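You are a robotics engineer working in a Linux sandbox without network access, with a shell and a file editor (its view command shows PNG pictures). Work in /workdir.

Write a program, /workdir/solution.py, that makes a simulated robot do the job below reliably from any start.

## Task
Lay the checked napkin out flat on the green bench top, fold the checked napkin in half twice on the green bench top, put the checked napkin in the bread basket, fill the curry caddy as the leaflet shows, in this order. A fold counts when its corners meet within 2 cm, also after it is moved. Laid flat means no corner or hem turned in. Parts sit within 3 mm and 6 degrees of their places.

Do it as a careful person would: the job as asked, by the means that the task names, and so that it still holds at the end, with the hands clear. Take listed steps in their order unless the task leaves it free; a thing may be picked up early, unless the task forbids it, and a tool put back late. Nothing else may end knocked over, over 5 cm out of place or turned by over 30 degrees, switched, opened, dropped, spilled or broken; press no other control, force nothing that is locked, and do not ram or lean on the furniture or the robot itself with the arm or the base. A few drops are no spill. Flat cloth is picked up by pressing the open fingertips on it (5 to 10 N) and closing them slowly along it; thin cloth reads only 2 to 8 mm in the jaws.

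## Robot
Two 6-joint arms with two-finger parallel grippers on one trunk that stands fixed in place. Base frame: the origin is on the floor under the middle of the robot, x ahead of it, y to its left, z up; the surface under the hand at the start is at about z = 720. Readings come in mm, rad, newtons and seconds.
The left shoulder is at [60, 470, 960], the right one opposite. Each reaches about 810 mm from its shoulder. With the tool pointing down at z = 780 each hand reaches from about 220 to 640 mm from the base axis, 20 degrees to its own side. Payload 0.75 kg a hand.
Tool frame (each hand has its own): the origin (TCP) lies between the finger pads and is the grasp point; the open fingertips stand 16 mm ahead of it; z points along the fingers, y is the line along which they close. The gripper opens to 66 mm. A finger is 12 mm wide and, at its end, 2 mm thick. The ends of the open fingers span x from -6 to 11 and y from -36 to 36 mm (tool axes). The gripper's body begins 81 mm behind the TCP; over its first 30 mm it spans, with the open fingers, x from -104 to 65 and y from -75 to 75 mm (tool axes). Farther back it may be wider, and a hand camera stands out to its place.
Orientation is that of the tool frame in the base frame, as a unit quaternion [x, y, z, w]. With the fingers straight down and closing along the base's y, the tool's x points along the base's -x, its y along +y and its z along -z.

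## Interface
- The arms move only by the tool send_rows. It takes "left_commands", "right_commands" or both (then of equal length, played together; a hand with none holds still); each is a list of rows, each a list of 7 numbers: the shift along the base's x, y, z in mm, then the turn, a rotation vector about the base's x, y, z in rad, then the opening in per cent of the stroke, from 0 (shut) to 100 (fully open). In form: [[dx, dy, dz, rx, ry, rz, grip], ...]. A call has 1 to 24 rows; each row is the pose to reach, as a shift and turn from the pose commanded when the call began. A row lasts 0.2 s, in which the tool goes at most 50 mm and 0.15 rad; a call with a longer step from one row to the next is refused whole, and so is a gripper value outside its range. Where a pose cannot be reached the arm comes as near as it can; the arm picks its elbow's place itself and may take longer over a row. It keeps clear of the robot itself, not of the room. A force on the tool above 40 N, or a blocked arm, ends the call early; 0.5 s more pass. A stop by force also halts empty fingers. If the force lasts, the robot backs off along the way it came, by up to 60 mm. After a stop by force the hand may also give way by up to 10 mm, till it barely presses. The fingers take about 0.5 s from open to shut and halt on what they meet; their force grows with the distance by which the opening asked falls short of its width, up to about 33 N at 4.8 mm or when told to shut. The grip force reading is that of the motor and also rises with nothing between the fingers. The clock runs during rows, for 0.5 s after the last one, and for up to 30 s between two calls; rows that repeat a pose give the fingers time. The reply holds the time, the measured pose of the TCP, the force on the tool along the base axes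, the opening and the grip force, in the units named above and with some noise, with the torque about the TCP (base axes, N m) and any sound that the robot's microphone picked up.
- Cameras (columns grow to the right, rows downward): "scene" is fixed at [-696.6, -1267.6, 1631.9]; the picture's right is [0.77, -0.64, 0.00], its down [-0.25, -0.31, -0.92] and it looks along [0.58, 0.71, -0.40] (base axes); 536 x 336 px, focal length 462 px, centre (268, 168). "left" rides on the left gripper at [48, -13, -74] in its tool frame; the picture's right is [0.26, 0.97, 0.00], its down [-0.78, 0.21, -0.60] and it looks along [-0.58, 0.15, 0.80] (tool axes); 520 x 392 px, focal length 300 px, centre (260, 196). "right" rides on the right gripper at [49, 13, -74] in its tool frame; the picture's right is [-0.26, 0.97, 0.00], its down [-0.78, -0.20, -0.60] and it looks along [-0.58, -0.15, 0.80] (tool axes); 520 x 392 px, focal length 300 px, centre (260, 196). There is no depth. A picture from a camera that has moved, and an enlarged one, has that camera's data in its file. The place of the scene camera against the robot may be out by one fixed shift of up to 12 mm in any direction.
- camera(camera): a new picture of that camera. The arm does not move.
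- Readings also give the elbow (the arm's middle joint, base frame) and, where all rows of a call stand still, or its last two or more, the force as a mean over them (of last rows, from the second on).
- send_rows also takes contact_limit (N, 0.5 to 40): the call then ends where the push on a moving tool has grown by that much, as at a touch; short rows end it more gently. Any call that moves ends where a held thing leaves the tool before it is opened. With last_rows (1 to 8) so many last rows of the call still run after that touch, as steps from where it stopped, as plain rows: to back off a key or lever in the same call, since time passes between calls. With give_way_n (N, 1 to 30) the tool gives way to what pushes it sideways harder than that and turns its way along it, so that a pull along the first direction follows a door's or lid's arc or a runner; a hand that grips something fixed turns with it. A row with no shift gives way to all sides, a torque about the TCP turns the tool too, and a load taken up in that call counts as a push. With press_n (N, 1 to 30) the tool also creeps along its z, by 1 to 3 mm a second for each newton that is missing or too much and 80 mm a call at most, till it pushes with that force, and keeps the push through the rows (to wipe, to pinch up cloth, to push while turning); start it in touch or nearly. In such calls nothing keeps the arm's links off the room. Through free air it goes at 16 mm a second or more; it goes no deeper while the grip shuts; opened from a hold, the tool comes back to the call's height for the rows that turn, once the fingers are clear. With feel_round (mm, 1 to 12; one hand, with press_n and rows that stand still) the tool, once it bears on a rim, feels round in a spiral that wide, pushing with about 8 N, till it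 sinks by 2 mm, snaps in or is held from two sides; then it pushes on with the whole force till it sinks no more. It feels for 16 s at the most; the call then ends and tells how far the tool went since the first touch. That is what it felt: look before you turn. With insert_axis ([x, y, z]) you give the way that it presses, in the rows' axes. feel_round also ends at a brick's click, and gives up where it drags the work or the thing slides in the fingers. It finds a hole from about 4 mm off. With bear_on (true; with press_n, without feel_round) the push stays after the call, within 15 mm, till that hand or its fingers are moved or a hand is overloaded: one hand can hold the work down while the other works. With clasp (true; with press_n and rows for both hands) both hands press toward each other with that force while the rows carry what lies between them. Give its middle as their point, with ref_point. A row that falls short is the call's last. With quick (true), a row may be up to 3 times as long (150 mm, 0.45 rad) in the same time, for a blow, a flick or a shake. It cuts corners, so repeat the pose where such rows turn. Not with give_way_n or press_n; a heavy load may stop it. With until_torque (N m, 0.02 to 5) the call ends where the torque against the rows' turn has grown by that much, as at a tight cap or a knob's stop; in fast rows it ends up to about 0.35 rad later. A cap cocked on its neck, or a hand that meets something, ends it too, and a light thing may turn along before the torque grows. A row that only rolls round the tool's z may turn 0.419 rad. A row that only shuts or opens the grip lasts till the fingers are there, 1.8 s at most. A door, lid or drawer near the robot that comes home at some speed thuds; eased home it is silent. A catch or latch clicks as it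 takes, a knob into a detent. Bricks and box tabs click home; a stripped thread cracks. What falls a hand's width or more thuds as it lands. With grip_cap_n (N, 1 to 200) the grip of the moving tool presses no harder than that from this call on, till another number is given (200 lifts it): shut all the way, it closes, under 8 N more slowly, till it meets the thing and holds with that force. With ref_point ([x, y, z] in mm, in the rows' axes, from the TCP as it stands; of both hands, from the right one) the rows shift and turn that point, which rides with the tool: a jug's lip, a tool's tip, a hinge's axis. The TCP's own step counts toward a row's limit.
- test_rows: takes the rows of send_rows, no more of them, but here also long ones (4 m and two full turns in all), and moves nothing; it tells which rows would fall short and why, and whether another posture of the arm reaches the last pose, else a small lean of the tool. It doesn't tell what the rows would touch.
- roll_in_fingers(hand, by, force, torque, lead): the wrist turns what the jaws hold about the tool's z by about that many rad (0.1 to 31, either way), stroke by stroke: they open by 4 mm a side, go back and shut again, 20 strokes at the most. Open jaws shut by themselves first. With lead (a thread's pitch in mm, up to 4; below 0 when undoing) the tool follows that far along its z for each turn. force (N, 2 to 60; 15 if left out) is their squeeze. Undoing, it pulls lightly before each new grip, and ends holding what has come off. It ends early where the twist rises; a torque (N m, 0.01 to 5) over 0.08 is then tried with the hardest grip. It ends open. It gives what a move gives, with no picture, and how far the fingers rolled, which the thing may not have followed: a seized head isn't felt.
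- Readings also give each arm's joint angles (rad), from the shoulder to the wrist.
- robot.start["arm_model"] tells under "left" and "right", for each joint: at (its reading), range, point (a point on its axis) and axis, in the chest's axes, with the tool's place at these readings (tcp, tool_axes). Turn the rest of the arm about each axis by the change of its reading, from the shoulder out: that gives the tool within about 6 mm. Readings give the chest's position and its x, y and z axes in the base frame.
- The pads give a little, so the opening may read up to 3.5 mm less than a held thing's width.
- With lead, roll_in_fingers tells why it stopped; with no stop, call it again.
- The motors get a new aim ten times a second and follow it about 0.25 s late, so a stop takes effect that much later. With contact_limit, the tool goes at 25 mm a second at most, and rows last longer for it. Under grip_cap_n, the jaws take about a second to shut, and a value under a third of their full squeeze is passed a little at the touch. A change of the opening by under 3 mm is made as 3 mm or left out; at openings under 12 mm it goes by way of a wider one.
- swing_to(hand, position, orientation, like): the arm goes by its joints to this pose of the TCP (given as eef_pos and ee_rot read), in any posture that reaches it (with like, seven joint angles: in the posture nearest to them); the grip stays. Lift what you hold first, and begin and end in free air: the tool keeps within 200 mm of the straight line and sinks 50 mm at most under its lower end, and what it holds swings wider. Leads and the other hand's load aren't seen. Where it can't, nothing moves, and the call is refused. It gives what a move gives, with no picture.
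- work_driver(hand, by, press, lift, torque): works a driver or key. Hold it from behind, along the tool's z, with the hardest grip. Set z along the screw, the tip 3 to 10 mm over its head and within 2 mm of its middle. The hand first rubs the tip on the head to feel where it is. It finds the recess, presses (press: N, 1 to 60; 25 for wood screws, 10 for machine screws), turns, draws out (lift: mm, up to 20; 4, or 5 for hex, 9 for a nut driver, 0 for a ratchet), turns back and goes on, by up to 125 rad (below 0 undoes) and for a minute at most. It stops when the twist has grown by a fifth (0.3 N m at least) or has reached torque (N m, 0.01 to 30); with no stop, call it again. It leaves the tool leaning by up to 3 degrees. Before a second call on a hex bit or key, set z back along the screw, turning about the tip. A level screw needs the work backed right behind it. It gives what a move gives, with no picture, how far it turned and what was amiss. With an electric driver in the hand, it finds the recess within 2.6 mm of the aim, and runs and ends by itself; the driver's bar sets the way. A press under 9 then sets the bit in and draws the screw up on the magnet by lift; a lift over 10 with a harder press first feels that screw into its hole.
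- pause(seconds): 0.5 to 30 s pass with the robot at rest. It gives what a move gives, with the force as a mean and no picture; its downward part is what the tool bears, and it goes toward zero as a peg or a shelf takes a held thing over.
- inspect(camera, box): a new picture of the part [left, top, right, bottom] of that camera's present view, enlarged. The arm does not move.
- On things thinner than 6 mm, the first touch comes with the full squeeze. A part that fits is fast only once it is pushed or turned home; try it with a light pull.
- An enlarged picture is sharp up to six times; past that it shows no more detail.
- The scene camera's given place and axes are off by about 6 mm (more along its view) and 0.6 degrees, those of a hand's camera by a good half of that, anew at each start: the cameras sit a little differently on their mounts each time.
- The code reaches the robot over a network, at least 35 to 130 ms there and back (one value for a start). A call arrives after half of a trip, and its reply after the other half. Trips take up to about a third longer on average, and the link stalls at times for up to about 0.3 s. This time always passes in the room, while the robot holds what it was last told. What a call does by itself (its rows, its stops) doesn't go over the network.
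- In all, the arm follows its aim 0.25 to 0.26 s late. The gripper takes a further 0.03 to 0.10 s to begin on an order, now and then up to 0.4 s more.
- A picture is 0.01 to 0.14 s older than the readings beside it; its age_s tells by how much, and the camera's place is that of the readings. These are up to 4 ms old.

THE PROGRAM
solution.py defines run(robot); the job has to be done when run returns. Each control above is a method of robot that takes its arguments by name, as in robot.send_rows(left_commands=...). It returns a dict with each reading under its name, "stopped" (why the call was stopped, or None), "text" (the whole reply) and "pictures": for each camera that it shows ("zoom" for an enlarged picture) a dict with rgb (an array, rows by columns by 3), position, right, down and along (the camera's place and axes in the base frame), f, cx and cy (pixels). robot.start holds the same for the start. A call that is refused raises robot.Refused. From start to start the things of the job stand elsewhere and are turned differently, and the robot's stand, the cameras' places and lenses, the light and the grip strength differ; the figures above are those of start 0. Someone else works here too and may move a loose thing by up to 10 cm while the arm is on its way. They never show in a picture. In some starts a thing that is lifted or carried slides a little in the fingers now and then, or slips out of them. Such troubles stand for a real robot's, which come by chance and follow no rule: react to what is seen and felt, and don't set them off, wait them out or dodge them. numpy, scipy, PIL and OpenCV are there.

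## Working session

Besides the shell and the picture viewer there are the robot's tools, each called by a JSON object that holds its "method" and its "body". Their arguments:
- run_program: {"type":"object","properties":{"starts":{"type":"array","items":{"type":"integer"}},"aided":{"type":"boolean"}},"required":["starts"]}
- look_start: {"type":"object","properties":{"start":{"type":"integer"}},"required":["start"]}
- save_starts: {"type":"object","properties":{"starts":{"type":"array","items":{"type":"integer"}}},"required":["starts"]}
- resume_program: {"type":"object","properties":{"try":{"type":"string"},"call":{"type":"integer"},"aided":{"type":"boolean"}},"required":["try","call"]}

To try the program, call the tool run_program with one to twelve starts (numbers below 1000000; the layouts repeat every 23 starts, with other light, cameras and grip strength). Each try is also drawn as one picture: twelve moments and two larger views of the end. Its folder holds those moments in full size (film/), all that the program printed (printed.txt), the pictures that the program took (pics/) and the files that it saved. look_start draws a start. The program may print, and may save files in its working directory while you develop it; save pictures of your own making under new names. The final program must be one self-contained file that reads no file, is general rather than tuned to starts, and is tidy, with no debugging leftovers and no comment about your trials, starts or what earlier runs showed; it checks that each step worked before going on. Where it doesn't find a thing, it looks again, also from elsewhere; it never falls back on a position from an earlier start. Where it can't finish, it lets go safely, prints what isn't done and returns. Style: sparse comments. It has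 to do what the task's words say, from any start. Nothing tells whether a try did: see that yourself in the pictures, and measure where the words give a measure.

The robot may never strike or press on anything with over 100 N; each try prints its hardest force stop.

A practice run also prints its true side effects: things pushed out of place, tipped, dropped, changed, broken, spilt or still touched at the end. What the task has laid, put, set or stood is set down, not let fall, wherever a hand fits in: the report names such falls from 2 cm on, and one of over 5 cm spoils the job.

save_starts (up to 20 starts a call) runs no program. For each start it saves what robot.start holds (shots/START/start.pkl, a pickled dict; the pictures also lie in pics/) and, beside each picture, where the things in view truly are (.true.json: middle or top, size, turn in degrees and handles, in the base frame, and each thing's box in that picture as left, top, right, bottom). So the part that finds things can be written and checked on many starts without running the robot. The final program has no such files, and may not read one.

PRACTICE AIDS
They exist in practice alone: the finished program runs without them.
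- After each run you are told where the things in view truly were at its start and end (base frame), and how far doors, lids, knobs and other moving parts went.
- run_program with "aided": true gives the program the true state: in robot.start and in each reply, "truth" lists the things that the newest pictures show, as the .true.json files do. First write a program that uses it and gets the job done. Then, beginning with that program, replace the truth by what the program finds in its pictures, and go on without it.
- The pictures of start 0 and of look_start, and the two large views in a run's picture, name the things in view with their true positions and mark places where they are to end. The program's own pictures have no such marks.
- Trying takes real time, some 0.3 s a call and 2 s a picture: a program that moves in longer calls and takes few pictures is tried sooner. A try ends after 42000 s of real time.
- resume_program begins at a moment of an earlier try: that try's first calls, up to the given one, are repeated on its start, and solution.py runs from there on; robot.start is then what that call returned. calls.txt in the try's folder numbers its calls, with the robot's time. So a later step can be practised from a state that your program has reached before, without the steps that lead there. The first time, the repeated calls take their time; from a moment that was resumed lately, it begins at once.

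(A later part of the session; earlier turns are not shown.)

View /workdir/view/a.png

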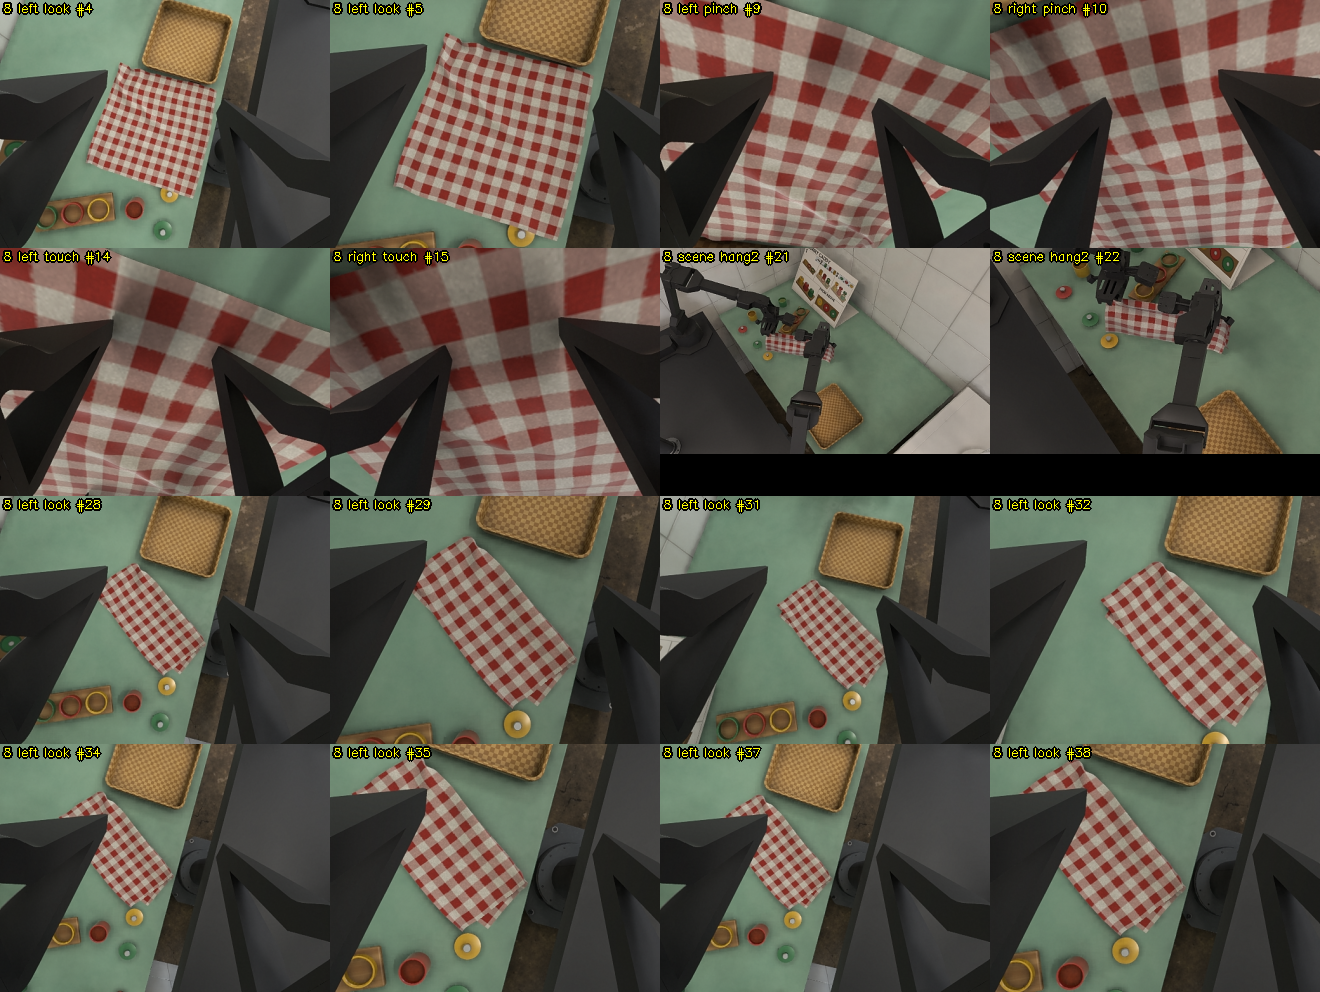

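```bash
cd /workdir && wc -l src/*.py
```

```text
  132 src/a_geom.py
  370 src/b_view.py
  190 src/c_rig.py
  148 src/core0.py
  113 src/d_bench.py
  113 src/e_cloth.py
  221 src/f_parts.py
   79 src/g_basket.py
  342 src/h_napkin.py
   28 src/z_main.py
 1736 total
```

```bash
cd /workdir && cat src/h_napkin.py
```

```text
# ---------------------------------------------------------------- handling the napkin

# how much cloth stands in the jaws on each side of a pinch
RIDGE = 21.0
# how far the open fingers draw a hem after laying it, and how far from the napkin's middle they come down
DRAW = 55.0
LAY_END = NAPKIN / 2 - HEM_INSET - RIDGE - DRAW
LEANS = sorted(np.arange(-0.3, 0.56, 0.05), key=abs)


class Slipped(Exception):
    pass


def cloth_pose(h, xy, height, facing, lean=0.0, tilt=0.0):
    """Jaws closing along `facing`; tilt swings the tips that way, lean swings them toward the other hand."""
    return above(xy, height), rz(facing) @ ry(-tilt) @ tool(SIDE[h] * math.pi / 2, lean)


def leans_for(spots):
    """The least leans at which the hands reach their spots (xy, facing) and stay clear of each other."""
    def fits(h, lean):
        return all(can_reach(h, *cloth_pose(h, spots[h][0], z, spots[h][1], lean), 0.05) for z in (0, 70))

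    leans = {h: next((a for a in LEANS if fits(h, a)), None) for h in spots}
    if None in leans.values():
        return None
    while len(spots) == 2 and hands_apart(*[cloth_pose(h, spots[h][0], 0, spots[h][1], leans[h]) for h in HANDS]) < 22:
        free = [h for h in HANDS if leans[h] < 0.53 and fits(h, leans[h] + 0.05)]
        if not free:
            return None
        leans[min(free, key=leans.get)] += 0.05
    return leans


class Hold:
    """The hands that hold the napkin, side by side and moved as one."""

    def __init__(self, rig, leans, gap=0.0):
        self.rig, self.leans, self.gap = rig, leans, gap

    def poses(self, middle, height, facing=0.0, tilt=0.0):
        out = {}
        for h, lean in self.leans.items():
            xy = middle - SIDE[h] * perp(heading(facing)) * self.gap / 2
            changes = sorted(itertools.product(np.arange(-0.8, 0.81, 0.05), np.arange(0, 0.6, 0.1)),
                             key=lambda c: abs(c[0] - tilt) + 2 * c[1])
            poses = (cloth_pose(h, xy, height, facing, lean + more, a) for a, more in [(tilt, 0)] + changes)
            out[h] = next((p for p in poses if can_reach(h, *p, 0.03)), cloth_pose(h, xy, height, facing, lean, tilt))
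        return out

    def check(self):
        if min(self.rig.opening(h) for h in self.leans) < 0.7:
            raise Slipped

    def carry(self, *stops, **options):
        """Goes through stops of (middle, height, facing, tilt)."""
        poses = [self.poses(*stop) for stop in stops]
        arrived = self.rig.move({h: [p[h] for p in poses] for h in self.leans}, **options)
        self.check()
        return arrived

    def span(self):
        return norm(self.rig.pose("left")[0] - self.rig.pose("right")[0])

    def stretch(self, stop, most):
        """Draws the hands apart till the cloth between them is taut."""
        self.gap += 8
        self.carry(stop)
        if self.span() > self.gap - 6 and self.gap < most:
            self.gap = most
            self.carry(stop, step=5, contact_limit=5)
        self.gap = self.span() - 4


class Napkin:
    def __init__(self, rig, bench, parts, basket):
        self.rig, self.bench, self.parts, self.basket = rig, bench, parts, basket
        self.work = bench.work
        self.chance = np.random.default_rng(0)
        self.laid_toward = 0

    def look(self, xy=None):
        """Sees the napkin from above, from more than one place if a finger hides part of it."""
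        rig, bench = self.rig, self.bench
        xy = self.work if xy is None else xy
        rig.rise(HANDS, 100)
        views, cloth = [], None
        for shift in ((0, 0), (0, 200), (0, -150), (-120, 0)):
            aim = xy + shift if cloth is None or not cloth.found else cloth.middle + 0.6 * (cloth.hidden - cloth.middle)
            goals = {"left": viewpoint("left", aim, 560, (1.6, 1.3), 0.85), "right": HOME["right"]}
            if not rig.swing(goals):
                rig.swing(goals, quick=False)
            whole = rig.look("left")
            bench.note(whole)
            views += [rig.look("left", [70, 65, 410, 321]), whole]
            cloth = Cloth(views, bench)
            if cloth.found and cloth.hidden is None:
                break
        if not cloth.found:
            raise Failed("the napkin was not found")
        bench.cloth = cloth
        return cloth

    def approach(self, spots, leans, cloth=None, opening=PINCH):
        """Brings the open fingertips down on each spot (xy, facing); on a flat cloth they aim by its checks."""
        rig = self.rig

        def at(height, apart=0.0):
            middle = np.mean([s[0] for s in spots.values()], 0)
            return {h: (*cloth_pose(h, xy + unit(xy - middle) * apart, height + 11 * abs(math.sin(leans[h])), facing, leans[h]),
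                        opening) for h, (xy, facing) in spots.items()}

        ready = {h: p if can_reach(h, *p[:2]) else at(90)[h] for h, p in at(110, 35).items()}
        if not rig.swing(ready):
            rig.home()
            rig.swing(ready)
        rig.move({h: [at(60)[h], at(35)[h]] for h in spots})
        if cloth:
            spots = {h: (xy + cloth.weave_shift(rig.look(h), xy, facing), facing) for h, (xy, facing) in spots.items()}
            rig.move({h: [at(24)[h]] for h in spots})
        rig.move({h: [at(z)[h] for z in (16, 7, 3)] for h in spots})

    def gather(self, spots, press=12, toward=0):
        """Presses the fingertips on the cloth and closes them slowly.

        With toward = 1 or -1 the finger on that side stays where it is and the other one comes to it."""
        rig = self.rig
        rig.touch(spots, press)
        closing = {h: [[*(heading(facing) * toward * (rig.grip[h] - w) / 2), 0, 0, 0, 0, w * 100 / STROKE]
                       for w in (*np.linspace(rig.grip[h], 14, 5)[1:], 0)] for h, (_, facing) in spots.items()}
        if not rig.send(closing, press_n=press, grip_cap_n=200, **DOWN):
            rig.set_grip({h: 0 for h in spots}, press_n=press, **DOWN)

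    def lift_off(self, hands, height=55):
        rig = self.rig
        rig.send({h: [[0, 0, height * t, 0, 0, 0, rig.grip[h] * 100 / STROKE] for t in (0.35, 0.7, 1)] for h in hands})

    def pinch(self, spots, leans, cloth=None, toward=0):
        self.approach(spots, leans, cloth)
        self.gather(spots, toward=toward)
        self.lift_off(spots)
        if min(self.rig.opening(h) for h in spots) < 0.7:
            raise Slipped

    def drop(self):
        """Lowers whatever cloth the hands still hold and lets it go."""
        rig = self.rig
        holding = [h for h in HANDS if rig.grip[h] < 10 and rig.opening(h) > 0.7]
        if holding:
            poses = {h: rig.pose(h) for h in HANDS}
            rig.move({h: [(above(p, 12 if h in holding else max(p[2] - BENCH - 400, 60)), r)]
                      for h, (p, r) in poses.items() if rig.grip[h] < 10}, step=30)
        rig.set_grip({h: max(rig.grip[h], 45) for h in HANDS})

    # ------------------------------------------------------------ making room

    def in_the_way(self, cloth):
        parts = self.bench.parts
        return [k for k in LOOSE if k in parts and
                (box_distance(parts[k], np.r_[self.work, 0], NAPKIN / 2) < 65 or cloth.distance(parts[k]) < 45)]

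    def pull(self, cloth, goal):
        """Draws the napkin along the bench by its middle."""
        xy = GRID.reshape(-1, 2)[np.argmax(np.minimum(cloth.depth, 50) - 0.1 * np.linalg.norm(GRID - goal, axis=2))]
        goal = xy + goal - cloth.middle
        h = "left" if xy[1] + goal[1] > 0 else "right"
        facing = bearing(h, xy) - SIDE[h] * math.pi / 2
        leans = leans_for({h: (xy, facing)})
        if leans is None:
            raise Failed("the napkin is out of reach")
        try:
            self.pinch({h: (xy, facing)}, leans)
            Hold(self.rig, leans).carry((goal, 35, facing), step=25)
        except Slipped:
            pass
        self.drop()

    def make_room(self, cloth):
        """Clears the work place of pots and lids, first drawing the napkin off any that it touches or hides."""
        parts = self.bench.parts
        for turn in range(5):
            missing = [k for k in LOOSE if k not in parts]
            touching = [parts[k] for k in LOOSE if k in parts and cloth.distance(parts[k]) < 33]
            if (missing or touching) and turn < 2:
                away = unit(cloth.middle - np.mean(touching, 0)) if touching else vec(0.4, -0.9)
                self.pull(cloth, np.clip(cloth.middle + 90 * away, self.work - 60, self.work + 60))
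            elif self.in_the_way(cloth):
                self.rig.home(["right"])
                for key in self.in_the_way(cloth):
                    self.parts.move_aside(key)
            else:
                break
            cloth = self.look()
        return cloth

    # ------------------------------------------------------------ laying it flat

    def has_headroom(self, spots, leans):
        return all(self.bench.headroom(h, *cloth_pose(h, xy, 0, facing, leans[h])) > 8 for h, (xy, facing) in spots.items())

    def hem_spots(self, cloth, laid_toward, whim):
        """Two spots to lift the napkin by: far apart on one hem, with little cloth outside the line between them."""
        edge, inward, flat, hem = cloth.holds()
        spot = edge + HEM_INSET * inward
        i, j = [k.ravel() for k in np.indices((len(edge),) * 2)]
        line = spot[i] - spot[j]
        gap = np.linalg.norm(line, axis=1)
        keep = (gap > 115) & (gap < 330) & (line[:, 1] > -0.4 * gap)
        i, j, gap, ahead = i[keep], j[keep], gap[keep], line[keep, ::-1] * vec(1, -1) / gap[keep, None]
        square = [(inward[k] * ahead).sum(1) for k in (i, j)]
        keep = (square[0] * square[1] > 0) & (np.minimum(abs(square[0]), abs(square[1])) > 0.45)
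        i, j, gap, ahead, out = i[keep], j[keep], gap[keep], ahead[keep], -np.sign(square[0][keep])
        points = cloth.points[::1 + len(cloth.points) // 250]
        outside = ((points @ ahead.T - (spot[i] * ahead).sum(1)) * out > HEM_INSET + 6).mean(0)
        worth = (0.3 + hem + 0.2 * flat) * np.exp(whim * np.cos(np.arctan2(*inward.T) + self.chance.uniform(0, 7)))
        score = gap ** 1.5 * np.sqrt(worth[i] * worth[j] * abs(square[0] * square[1])[keep]) * (1 - 3 * outside)
        score *= 1 - 0.35 * (ahead[:, 0] * out * laid_toward > 0.7)
        failed = set()
        for k in np.argsort(-score):
            spots = {h: (spot[n], angle(-inward[n] * out[k])) for h, n in zip(HANDS, (i[k], j[k]))}
            tried = [("left", i[k], out[k]), ("right", j[k], out[k]), (i[k] // 3, j[k] // 3)]
            if score[k] < 0 or len(failed) > 400:
                break
            if failed.intersection(tried):
                continue
            alone = [t for t in tried[:2] if not leans_for({t[0]: spots[t[0]]})]
            leans = None if alone else leans_for(spots)
            if leans and self.has_headroom(spots, leans):
                return spots, leans, out[k]
            failed.update(alone or tried[2:])
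        return None

    def spread(self, spots, leans, way):
        """Lifts the napkin by two spots, lets it hang taut and lays it down ahead (way 1) or toward the robot."""
        self.pinch(spots, leans)
        left, right = spots["left"][0], spots["right"][0]
        middle, facing = (left + right) / 2, angle(-perp(left - right))
        hold = Hold(self.rig, leans, norm(left - right))
        hang = vec(350, self.work[1])
        hold.carry(*[(middle + (hang - middle) * t, z, facing * (1 - t))
                     for t, z in ((0.12, 85), (0.35, 150), (0.7, 240), (0.9, 300), (1, 330))], step=36)
        hold.stretch((hang, 330), 330)
        ahead = vec(way, 0)
        end = vec(max(self.work[0], 412) if way > 0 else self.work[0], self.work[1]) + ahead * LAY_END
        farthest = end + ahead * (DRAW + 35) if way > 0 else hang
        hold.leans = leans_for({h: (p[0][:2], 0.0) for h, p in hold.poses(farthest, 0).items()}) or leans
        first = end - ahead * (min(250.0, end[0] - 222) if way > 0 else 250.0)
        hold.carry((first, 305), step=32)
        hold.carry((first + ahead * 14, 268), (first + ahead * 60, 222), (end - ahead * 5, 75), (end + ahead * 25, 54), step=26)
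        hold.carry((end, 6), step=12)
        self.smooth_out(HANDS, ahead, DRAW)

    def smooth_out(self, hands, ahead, draw):
        """Opens the fingers while they press, which lays out the pinched ridge, and draws the slack after them."""
        self.rig.touch(hands, 5, 5)
        steps = [(w / 2 + draw * t, w) for w, t in ((14, 0), (28, 0.1), (42, 0.2), (54, 0.3), (54, 0.55), (54, 0.8), (54, 1))]
        self.rig.send({h: [[*(ahead * d), 0, 0, 0, 0, w * 100 / STROKE] for d, w in steps] for h in hands}, press_n=5, **DOWN)

    def unfold(self, cloth, turn):
        if self.in_the_way(cloth):
            cloth = self.make_room(cloth)
        plan = self.hem_spots(cloth, self.laid_toward, min(0.08 * turn, 0.5))
        if plan:
            self.spread(*plan)
            self.laid_toward = plan[2]
        else:
            self.pull(cloth, self.work)

    # ------------------------------------------------------------ folding

    def lay_folded(self, hold, end, facing, way):
        """Lays down the halves that hang from the jaws, drawing the fold along `way` to its end, and lets go."""
        rig, back = self.rig, -way * heading(facing)
        hold.carry((end + back * 152, 162, facing, -0.1 * way), step=26)
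        hold.carry(*[(end + back * d, z, facing, -tilt * way) for d, z, tilt in
                     ((146, 146, 0.15), (115, 120, 0.2), (70, 78, 0.3), (22, 32, 0.35), (0, 12, 0.4))], step=20)
        rig.set_grip({h: 22 for h in hold.leans})
        poses = {h: rig.pose(h) for h in hold.leans}
        rig.move({h: [(p - 28 * r[:, 2], r), (p - 28 * r[:, 2] + 70 * UP, r)] for h, (p, r) in poses.items()}, step=22)

    def take(self, middle, facing, gap, **options):
        spots = {h: (middle - SIDE[h] * perp(heading(facing)) * gap / 2, facing) for h in HANDS}
        leans = leans_for(spots)
        if leans is None:
            raise Slipped
        self.pinch(spots, leans, **options)
        return Hold(self.rig, leans, gap)

    def fold(self, cloth, middle, facing, gap, place, turn):
        """Lifts the napkin along its middle line, so that the halves hang together, and lays it down turned."""
        hold = self.take(middle, facing, gap, cloth=cloth)
        end = place - 52 * heading(turn)
        hold.carry((middle, 110, facing), (middle, 175, facing),
                   *[(middle + (end + 152 * heading(turn) - middle) * t, 175, facing + (turn - facing) * t)
                     for t in (0.25, 0.5, 0.75)], step=24, turn=0.09)
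        self.lay_folded(hold, end, turn, -1)

    def first_fold(self, cloth):
        side = 1 if self.work[1] > -10 else -1
        self.fold(cloth, cloth.corners().mean(0), wrap(cloth.turn(), math.pi / 2), 230, vec(420, 25 * side), 0.98 * side)

    def second_fold(self, cloth):
        self.fold(cloth, cloth.corners().mean(0), wrap(cloth.turn(), math.pi), 120, vec(390, 30), 0.0)

    def fold_twice(self, cloth):
        was_flat = False
        for turn in range(20):
            was_flat = was_flat or cloth.is_flat()
            try:
                if cloth.is_flat():
                    self.first_fold(cloth)
                elif was_flat and cloth.is_folded(NAPKIN):
                    self.second_fold(cloth)
                elif was_flat and cloth.is_folded(NAPKIN / 2):
                    return cloth
                else:
                    self.unfold(cloth, turn)
            except Slipped:
                self.drop()
            cloth = self.look()
        raise Failed("the napkin is not folded" if was_flat else "the napkin does not lie flat")

    def stow(self, cloth):
        """Takes the folded napkin near its second fold and lays it in the basket."""
        rig, basket = self.rig, self.basket.find()
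        facing = wrap(cloth.turn(), math.pi / 2) - math.pi / 2
        out = heading(facing)
        middle = cloth.corners().mean(0)
        xy = middle + out * ((cloth.outline - middle) @ out).max() - out * HEM_INSET
        hold = self.take({"right": (xy, facing)})
        hold.carry((xy - 30 * out, 85, facing), (xy - 70 * out, 140, facing), (xy - 70 * out, 175, facing), step=22)
        facing = wrap(basket[2], math.pi / 2) - math.pi / 2
        ahead = heading(facing)
        end = basket[:2] + ahead * (NAPKIN / 4 - HEM_INSET - RIDGE - 4)
        hold.leans = leans_for({"right": (end, facing)}) or hold.leans
        hold.carry((end - ahead * 95, 175, facing), step=22)
        hold.carry(*[(end - ahead * d, z, facing) for d, z in ((95, 125), (80, 100), (15, 38), (0, 12))], step=18)
        self.smooth_out(["right"], ahead, 8)
        rig.rise(["right"], 125)
```

```bash
cd /workdir && cat src/a_geom.py src/c_rig.py
```

```text
"""Lays out and folds the napkin, puts it in the basket, then fills the curry caddy."""
import itertools
import math

import cv2
import numpy as np
from scipy import ndimage
from scipy.optimize import least_squares
from scipy.spatial.transform import Rotation

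HANDS = ("left", "right")
SIDE = {"left": -1.0, "right": 1.0}
BENCH = 720.0
TIP = 16.0
UP = np.array([0.0, 0.0, 1.0])


class Failed(Exception):
    pass


# ---------------------------------------------------------------- geometry

def vec(*a):
    return np.array(a, float)


def norm(v):
    return float(np.linalg.norm(v))


def unit(v):
    return np.asarray(v, float) / (norm(v) + 1e-12)


def heading(a):
    return vec(math.cos(a), math.sin(a))


def angle(v):
    return math.atan2(v[1], v[0])


def wrap(a, period=2 * math.pi):
    return (a + period / 2) % period - period / 2


def perp(v):
    return vec(-v[1], v[0])


def above(xy, height=0.0):
    return vec(xy[0], xy[1], BENCH + height)


def rot(v):
    return cv2.Rodrigues(np.asarray(v, float))[0]


def rotvec(m):
    return Rotation.from_matrix(m).as_rotvec()


def rz(a):
    c, s = math.cos(a), math.sin(a)
    return np.array([[c, -s, 0], [s, c, 0], [0, 0, 1.0]])


def ry(a):
    c, s = math.cos(a), math.sin(a)
    return np.array([[c, 0, s], [0, 1.0, 0], [-s, 0, c]])


def tool(yaw, lean=0.0, toward=None):
    """Fingers down, closing across `yaw`, their tips swung by `lean` toward `toward`."""
    toward = yaw if toward is None else toward
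    return rz(toward) @ ry(-lean) @ rz(yaw - toward) @ ry(math.pi)


# ---------------------------------------------------------------- arm model

LOW = vec(-3.054, -1.815, 0.035, -3.054, -1.833, -3.054)
HIGH = vec(3.054, 1.222, 3.107, 3.054, 2.199, 3.054)
UPPER, BEND, FORE, HAND = 305.9, 0.1963, 300.0, 200.0


def shoulder(h):
    return vec(60, -470 * SIDE[h], 960)


def bearing(h, p):
    return angle(np.asarray(p)[:2] - shoulder(h)[:2])


def chain(h, q):
    """Elbow, wrist, TCP, forearm frame, wrist frame and tool frame at joint angles q."""
    s = SIDE[h]
    base = rz(s * q[0])
    fore = base @ ry(q[1] + q[2])
    rolled = fore @ rz(s * q[3])
    r = rolled @ ry(q[4]) @ rz(s * q[5])
    elbow = shoulder(h) + UPPER * (base @ ry(q[1] + BEND))[:, 2]
    wrist = elbow + FORE * fore[:, 2]
    return elbow, wrist, wrist + HAND * r[:, 2], fore, rolled, r


def ik(h, p, r):
    s = SIDE[h]
    w = p - HAND * r[:, 2] - shoulder(h)
    c = (w @ w - UPPER ** 2 - FORE ** 2) / (2 * UPPER * FORE)
    e = math.acos(max(-1.0, min(1.0, c)))
    up = math.atan2(math.hypot(w[0], w[1]), w[2]) - math.atan2(FORE * math.sin(e), UPPER + FORE * math.cos(e))
    m = (rz(angle(w)) @ ry(up + e)).T @ r
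    return vec(s * angle(w), up - BEND, e + BEND, s * math.atan2(m[1, 2], m[0, 2]),
               math.acos(max(-1.0, min(1.0, m[2, 2]))), s * math.atan2(m[2, 1], -m[2, 0]))


def reachable(h, p, r, spare=0.0):
    """Whether the pose is within the joints' ranges, with neither elbow nor wrist stretched straight."""
    q = ik(h, p, r)
    inside = (q > LOW + 0.08).all() and (q < HIGH - 0.08).all() and abs(q[5]) < 2.95 - 2 * spare
    return bool(inside and q[2] > 0.55 and q[4] > 0.3 + spare)


def weight_torques(h, q):
    elbow, wrist, _, fore, rolled, r = chain(h, q)
    s = shoulder(h)
    hand = wrist + 85 * r[:, 2]
    lever = [(0, UP), (0.8 * (elbow - s) / 2 + 0.7 * ((elbow + wrist) / 2 - s) + 0.9 * (hand - s), fore[:, 1]),
             (0.7 * (wrist - elbow) / 2 + 0.9 * (hand - elbow), fore[:, 1]),
             (0.9 * (hand - wrist), SIDE[h] * fore[:, 2]), (0.9 * (hand - wrist), rolled[:, 1])]
    return vec(0, *[(a[0] * x[1] - a[1] * x[0]) * -0.00981 for a, x in lever[1:]], 0)


# ---------------------------------------------------------------- moving the hands

STROKE = 66.0
DOWN = {"insert_axis": [0, 0, -1]}
STAND_FRONT, STAND_TOP = 172.0, 885.0
HOME = {"left": (vec(340, 380, 900), tool(-0.4), STROKE), "right": (vec(340, -360, 900), tool(0.4), STROKE)}
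# how far each joint trails its aim through friction
TRAIL = np.radians([0.33, 0.38, 0.25, 0.3, 0.2, 0.2])


class Rig:
    """Moves the fingertips to true poses. A pose is (tip, rotation); openings are in mm."""

    def __init__(self, robot):
        self.robot = robot
        self.read = robot.start
        self.arms = {h: Arm(h) for h in HANDS}
        self.grip = {h: self.opening(h) for h in HANDS}
        self.way = {h: np.zeros(6) for h in HANDS}
        self.tint = {h: None for h in HANDS}

    def joints(self, h):
        r = Rotation.from_quat(self.read[h + "_ee_rot"]).as_matrix()
        return ik(h, np.asarray(self.read[h + "_eef_pos"], float), r)

    def pose(self, h):
        p, r = self.arms[h].true(self.joints(h))
        return p + TIP * r[:, 2], r

    def opening(self, h):
        return self.read[h + "_opening"]

    def look(self, h, box=None):
        reply = self.robot.camera(camera=h) if box is None else self.robot.inspect(camera=h, box=box)
        view = View(self.arms[h], next(iter(reply["pictures"].values())), self.tint[h])
        if box is None:
            self.tint[h] = view.tint
        return view

    def send(self, rows, **options):
        self.read = self.robot.send_rows(**{h + "_commands": r for h, r in rows.items()}, **options)
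        for h, r in rows.items():
            self.grip[h] = r[-1][6] * STROKE / 100
        return not self.read["stopped"] and "out of reach" not in self.read["text"]

    def set_grip(self, openings, rows=1, **options):
        """Opens or shuts the hands in place, evenly over so many rows."""
        return self.send({h: [[0.0] * 6 + [float(g)] for g in np.linspace(self.grip[h], to, rows + 1)[1:] * 100 / STROKE]
                          for h, to in openings.items()}, **options)

    def follow(self, paths, **options):
        """Plays a list of (tip, rotation, opening) for each hand, one a row."""
        pace = 3.0 if options.get("quick") else 1.0
        while any(paths.values()):
            # a call's rows are turns from its first pose, so they must stay under half a turn
            count = min(next((i for i, p in enumerate(path[:24]) if norm(rotvec(p[1] @ path[0][1].T)) > 2.4), 24)
                        for path in paths.values())
            rows = {}
            for h, path in paths.items():
                q = self.joints(h)
                start = chain(h, q + TRAIL * self.way[h])
                rows[h] = []
                last = np.zeros(6)
                for tip, r, opening in path[:count]:
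                    to = self.arms[h].reading_for(tip, r)
                    self.way[h] = np.clip(self.way[h] + (to - q) / 0.001, -1, 1)
                    q = to
                    aim = chain(h, q + TRAIL * self.way[h])
                    step = np.r_[aim[2] - start[2], rotvec(aim[5] @ start[5].T)] - last
                    last = last + step / max(1.0, norm(step[:3]) / 49.5 / pace, norm(step[3:]) / 0.148 / pace)
                    rows[h].append([*map(float, last), float(np.clip(opening * 100 / STROKE, 0, 100))])
            if not self.send(rows, **options):
                return False
            paths = {h: path[count:] for h, path in paths.items()}
        return True

    def swing(self, goals, quick=True):
        """Takes the hands through free air by their joints, easing in and out."""
        ends = {h: (joints_at(h, *self.pose(h)), joints_at(h, *g[:2])) for h, g in goals.items()}
        share = np.linspace(0, 1, 9)
        speed = 0.0
        for h, (a, b) in ends.items():
            poses = [chain(h, a + (b - a) * t) for t in share]
            speed = max(speed, *[8 * max(norm(p[2] - q[2]) / 44, norm(rotvec(p[5] @ q[5].T)) / 0.13)
                                 for p, q in zip(poses, poses[1:])])
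        steps = np.r_[0.5, np.ones(int(speed / (2.4 if quick else 1.0))), 0.5, 0.15]
        share = np.cumsum(steps) / steps.sum()
        paths = {h: [(*pose_at(h, a + (b - a) * t), (*goals[h], self.grip[h])[2]) for t in share]
                 for h, (a, b) in ends.items()}
        return self.follow(paths, quick=True)

    def move(self, goals, step=44.0, turn=0.13, **options):
        """Takes each hand through its list of poses; a third item is the opening to reach."""
        paths = {h: [] for h in goals}
        at = {h: (*self.pose(h), self.grip[h]) for h in goals}
        for leg in zip(*goals.values()):
            to = {h: (*g, at[h][2])[:3] for h, g in zip(goals, leg)}
            spin = {h: rotvec(to[h][1] @ at[h][1].T) for h in goals}
            count = math.ceil(max(max((norm(to[h][0] - at[h][0] - TIP * (to[h][1] - at[h][1])[:, 2])) / step,
                                      norm(spin[h]) / turn, 0.1) for h in goals))
            for h in goals:
                (p0, r0, g0), (p1, _, g1) = at[h], to[h]
                paths[h] += [(p0 + (p1 - p0) * t, rot(spin[h] * t) @ r0, g0 + (g1 - g0) * t)
                             for t in np.arange(1, count + 1) / count]
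            at = to
        return self.follow(paths, **options)

    def go(self, h, *poses, **options):
        return self.move({h: poses}, **options)

    def settle(self, h, tip, r, within):
        """Goes to a pose and corrects what the soft joints leave over."""
        for _ in range(3):
            if not self.go(h, (tip, r)):
                return False
            if norm(self.pose(h)[0] - tip) < within:
                break
        return True

    def glide(self, h, tip, r, heights):
        """Comes down to a pose at a slant, in ever shorter steps, so that no joint has to turn back."""
        slant = rz(bearing(h, tip)) @ vec(-0.35, 0.3, 1)
        for height in heights:
            self.go(h, (tip + height * slant, r))

    def touch(self, hands, force, rows=6):
        """Lowers the fingertips till they press with that force."""
        self.set_grip({h: self.grip[h] for h in hands}, rows, press_n=force, **DOWN)

    def home(self, hands=HANDS):
        self.rise(HANDS, 125)
        away = {h: HOME[h] for h in hands if norm(self.pose(h)[0] - HOME[h][0]) > 30}
        if away:
            self.swing(away)

    def rise(self, hands, height):
        poses = {h: self.pose(h) for h in hands}
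        low = {h: [(above(p, height), r)] for h, (p, r) in poses.items() if p[2] < BENCH + height - 25}
        if low:
            self.move(low)


# balls that cover a hand: place from the fingertips in tool axes, and radius
BALLS = np.array([[x, y, -120, 30] for x in (-76, -20, 37) for y in (-47, 0, 47)]
                 + [[3, y, z, 22] for y in (-18, 18) for z in (-30, -70)] + [[0, 0, -170, 55], [0, 0, -220, 55]], float)


def joints_at(h, tip, r):
    return ik(h, tip - TIP * r[:, 2], r)


def pose_at(h, q):
    c = chain(h, q)
    return c[2] + TIP * c[5][:, 2], c[5]


def hand_balls(h, tip, r):
    elbow, wrist = chain(h, joints_at(h, tip, r))[:2]
    forearm = [[*(wrist + (elbow - wrist) * t), 45] for t in (0.25, 0.5, 0.75, 1)]
    return np.vstack([np.c_[tip + BALLS[:, :3] @ r.T, BALLS[:, 3]], forearm])


def hands_apart(left, right):
    a, b = hand_balls("left", *left[:2]), hand_balls("right", *right[:2])
    return float((np.linalg.norm(a[:, None, :3] - b[:, :3], axis=2) - a[:, 3:] - b[:, 3]).min())


def can_reach(h, tip, r, spare=0.0):
    """Whether the joints allow the pose and the hand stays off the robot's own stand."""
    balls = tip + BALLS[:, :3] @ r.T
    off_stand = np.maximum(balls[:, 0] - STAND_FRONT, balls[:, 2] - STAND_TOP) > BALLS[:, 3]
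    return bool(off_stand.all()) and reachable(h, tip - TIP * r[:, 2], r, spare)


def viewpoint(h, xy, height, yaws=None, elbow=0.0):
    """A pose from which the camera sees xy between the fingers, as nearly from above as it can."""
    shift, turn = nominal_mount(h)
    ray = turn @ unit(vec(0.07 * SIDE[h], 0, 1))
    toward = bearing(h, xy)
    for back in np.arange(0, 1.3, 0.08):
        eye = above(xy - heading(toward) * back * height, height)
        for yaw in toward - SIDE[h] * vec(0.6, 1.2, 1.8) if yaws is None else yaws:
            axis = np.cross(tool(yaw) @ ray, unit(above(xy) - eye))
            r = rot(unit(axis) * math.asin(norm(axis))) @ tool(yaw)
            tip = eye - r @ shift + TIP * r[:, 2]
            if can_reach(h, tip, r) and joints_at(h, tip, r)[2] > elbow:
                return tip, r, STROKE
    raise Failed("a place on the bench is out of the cameras' reach")
```

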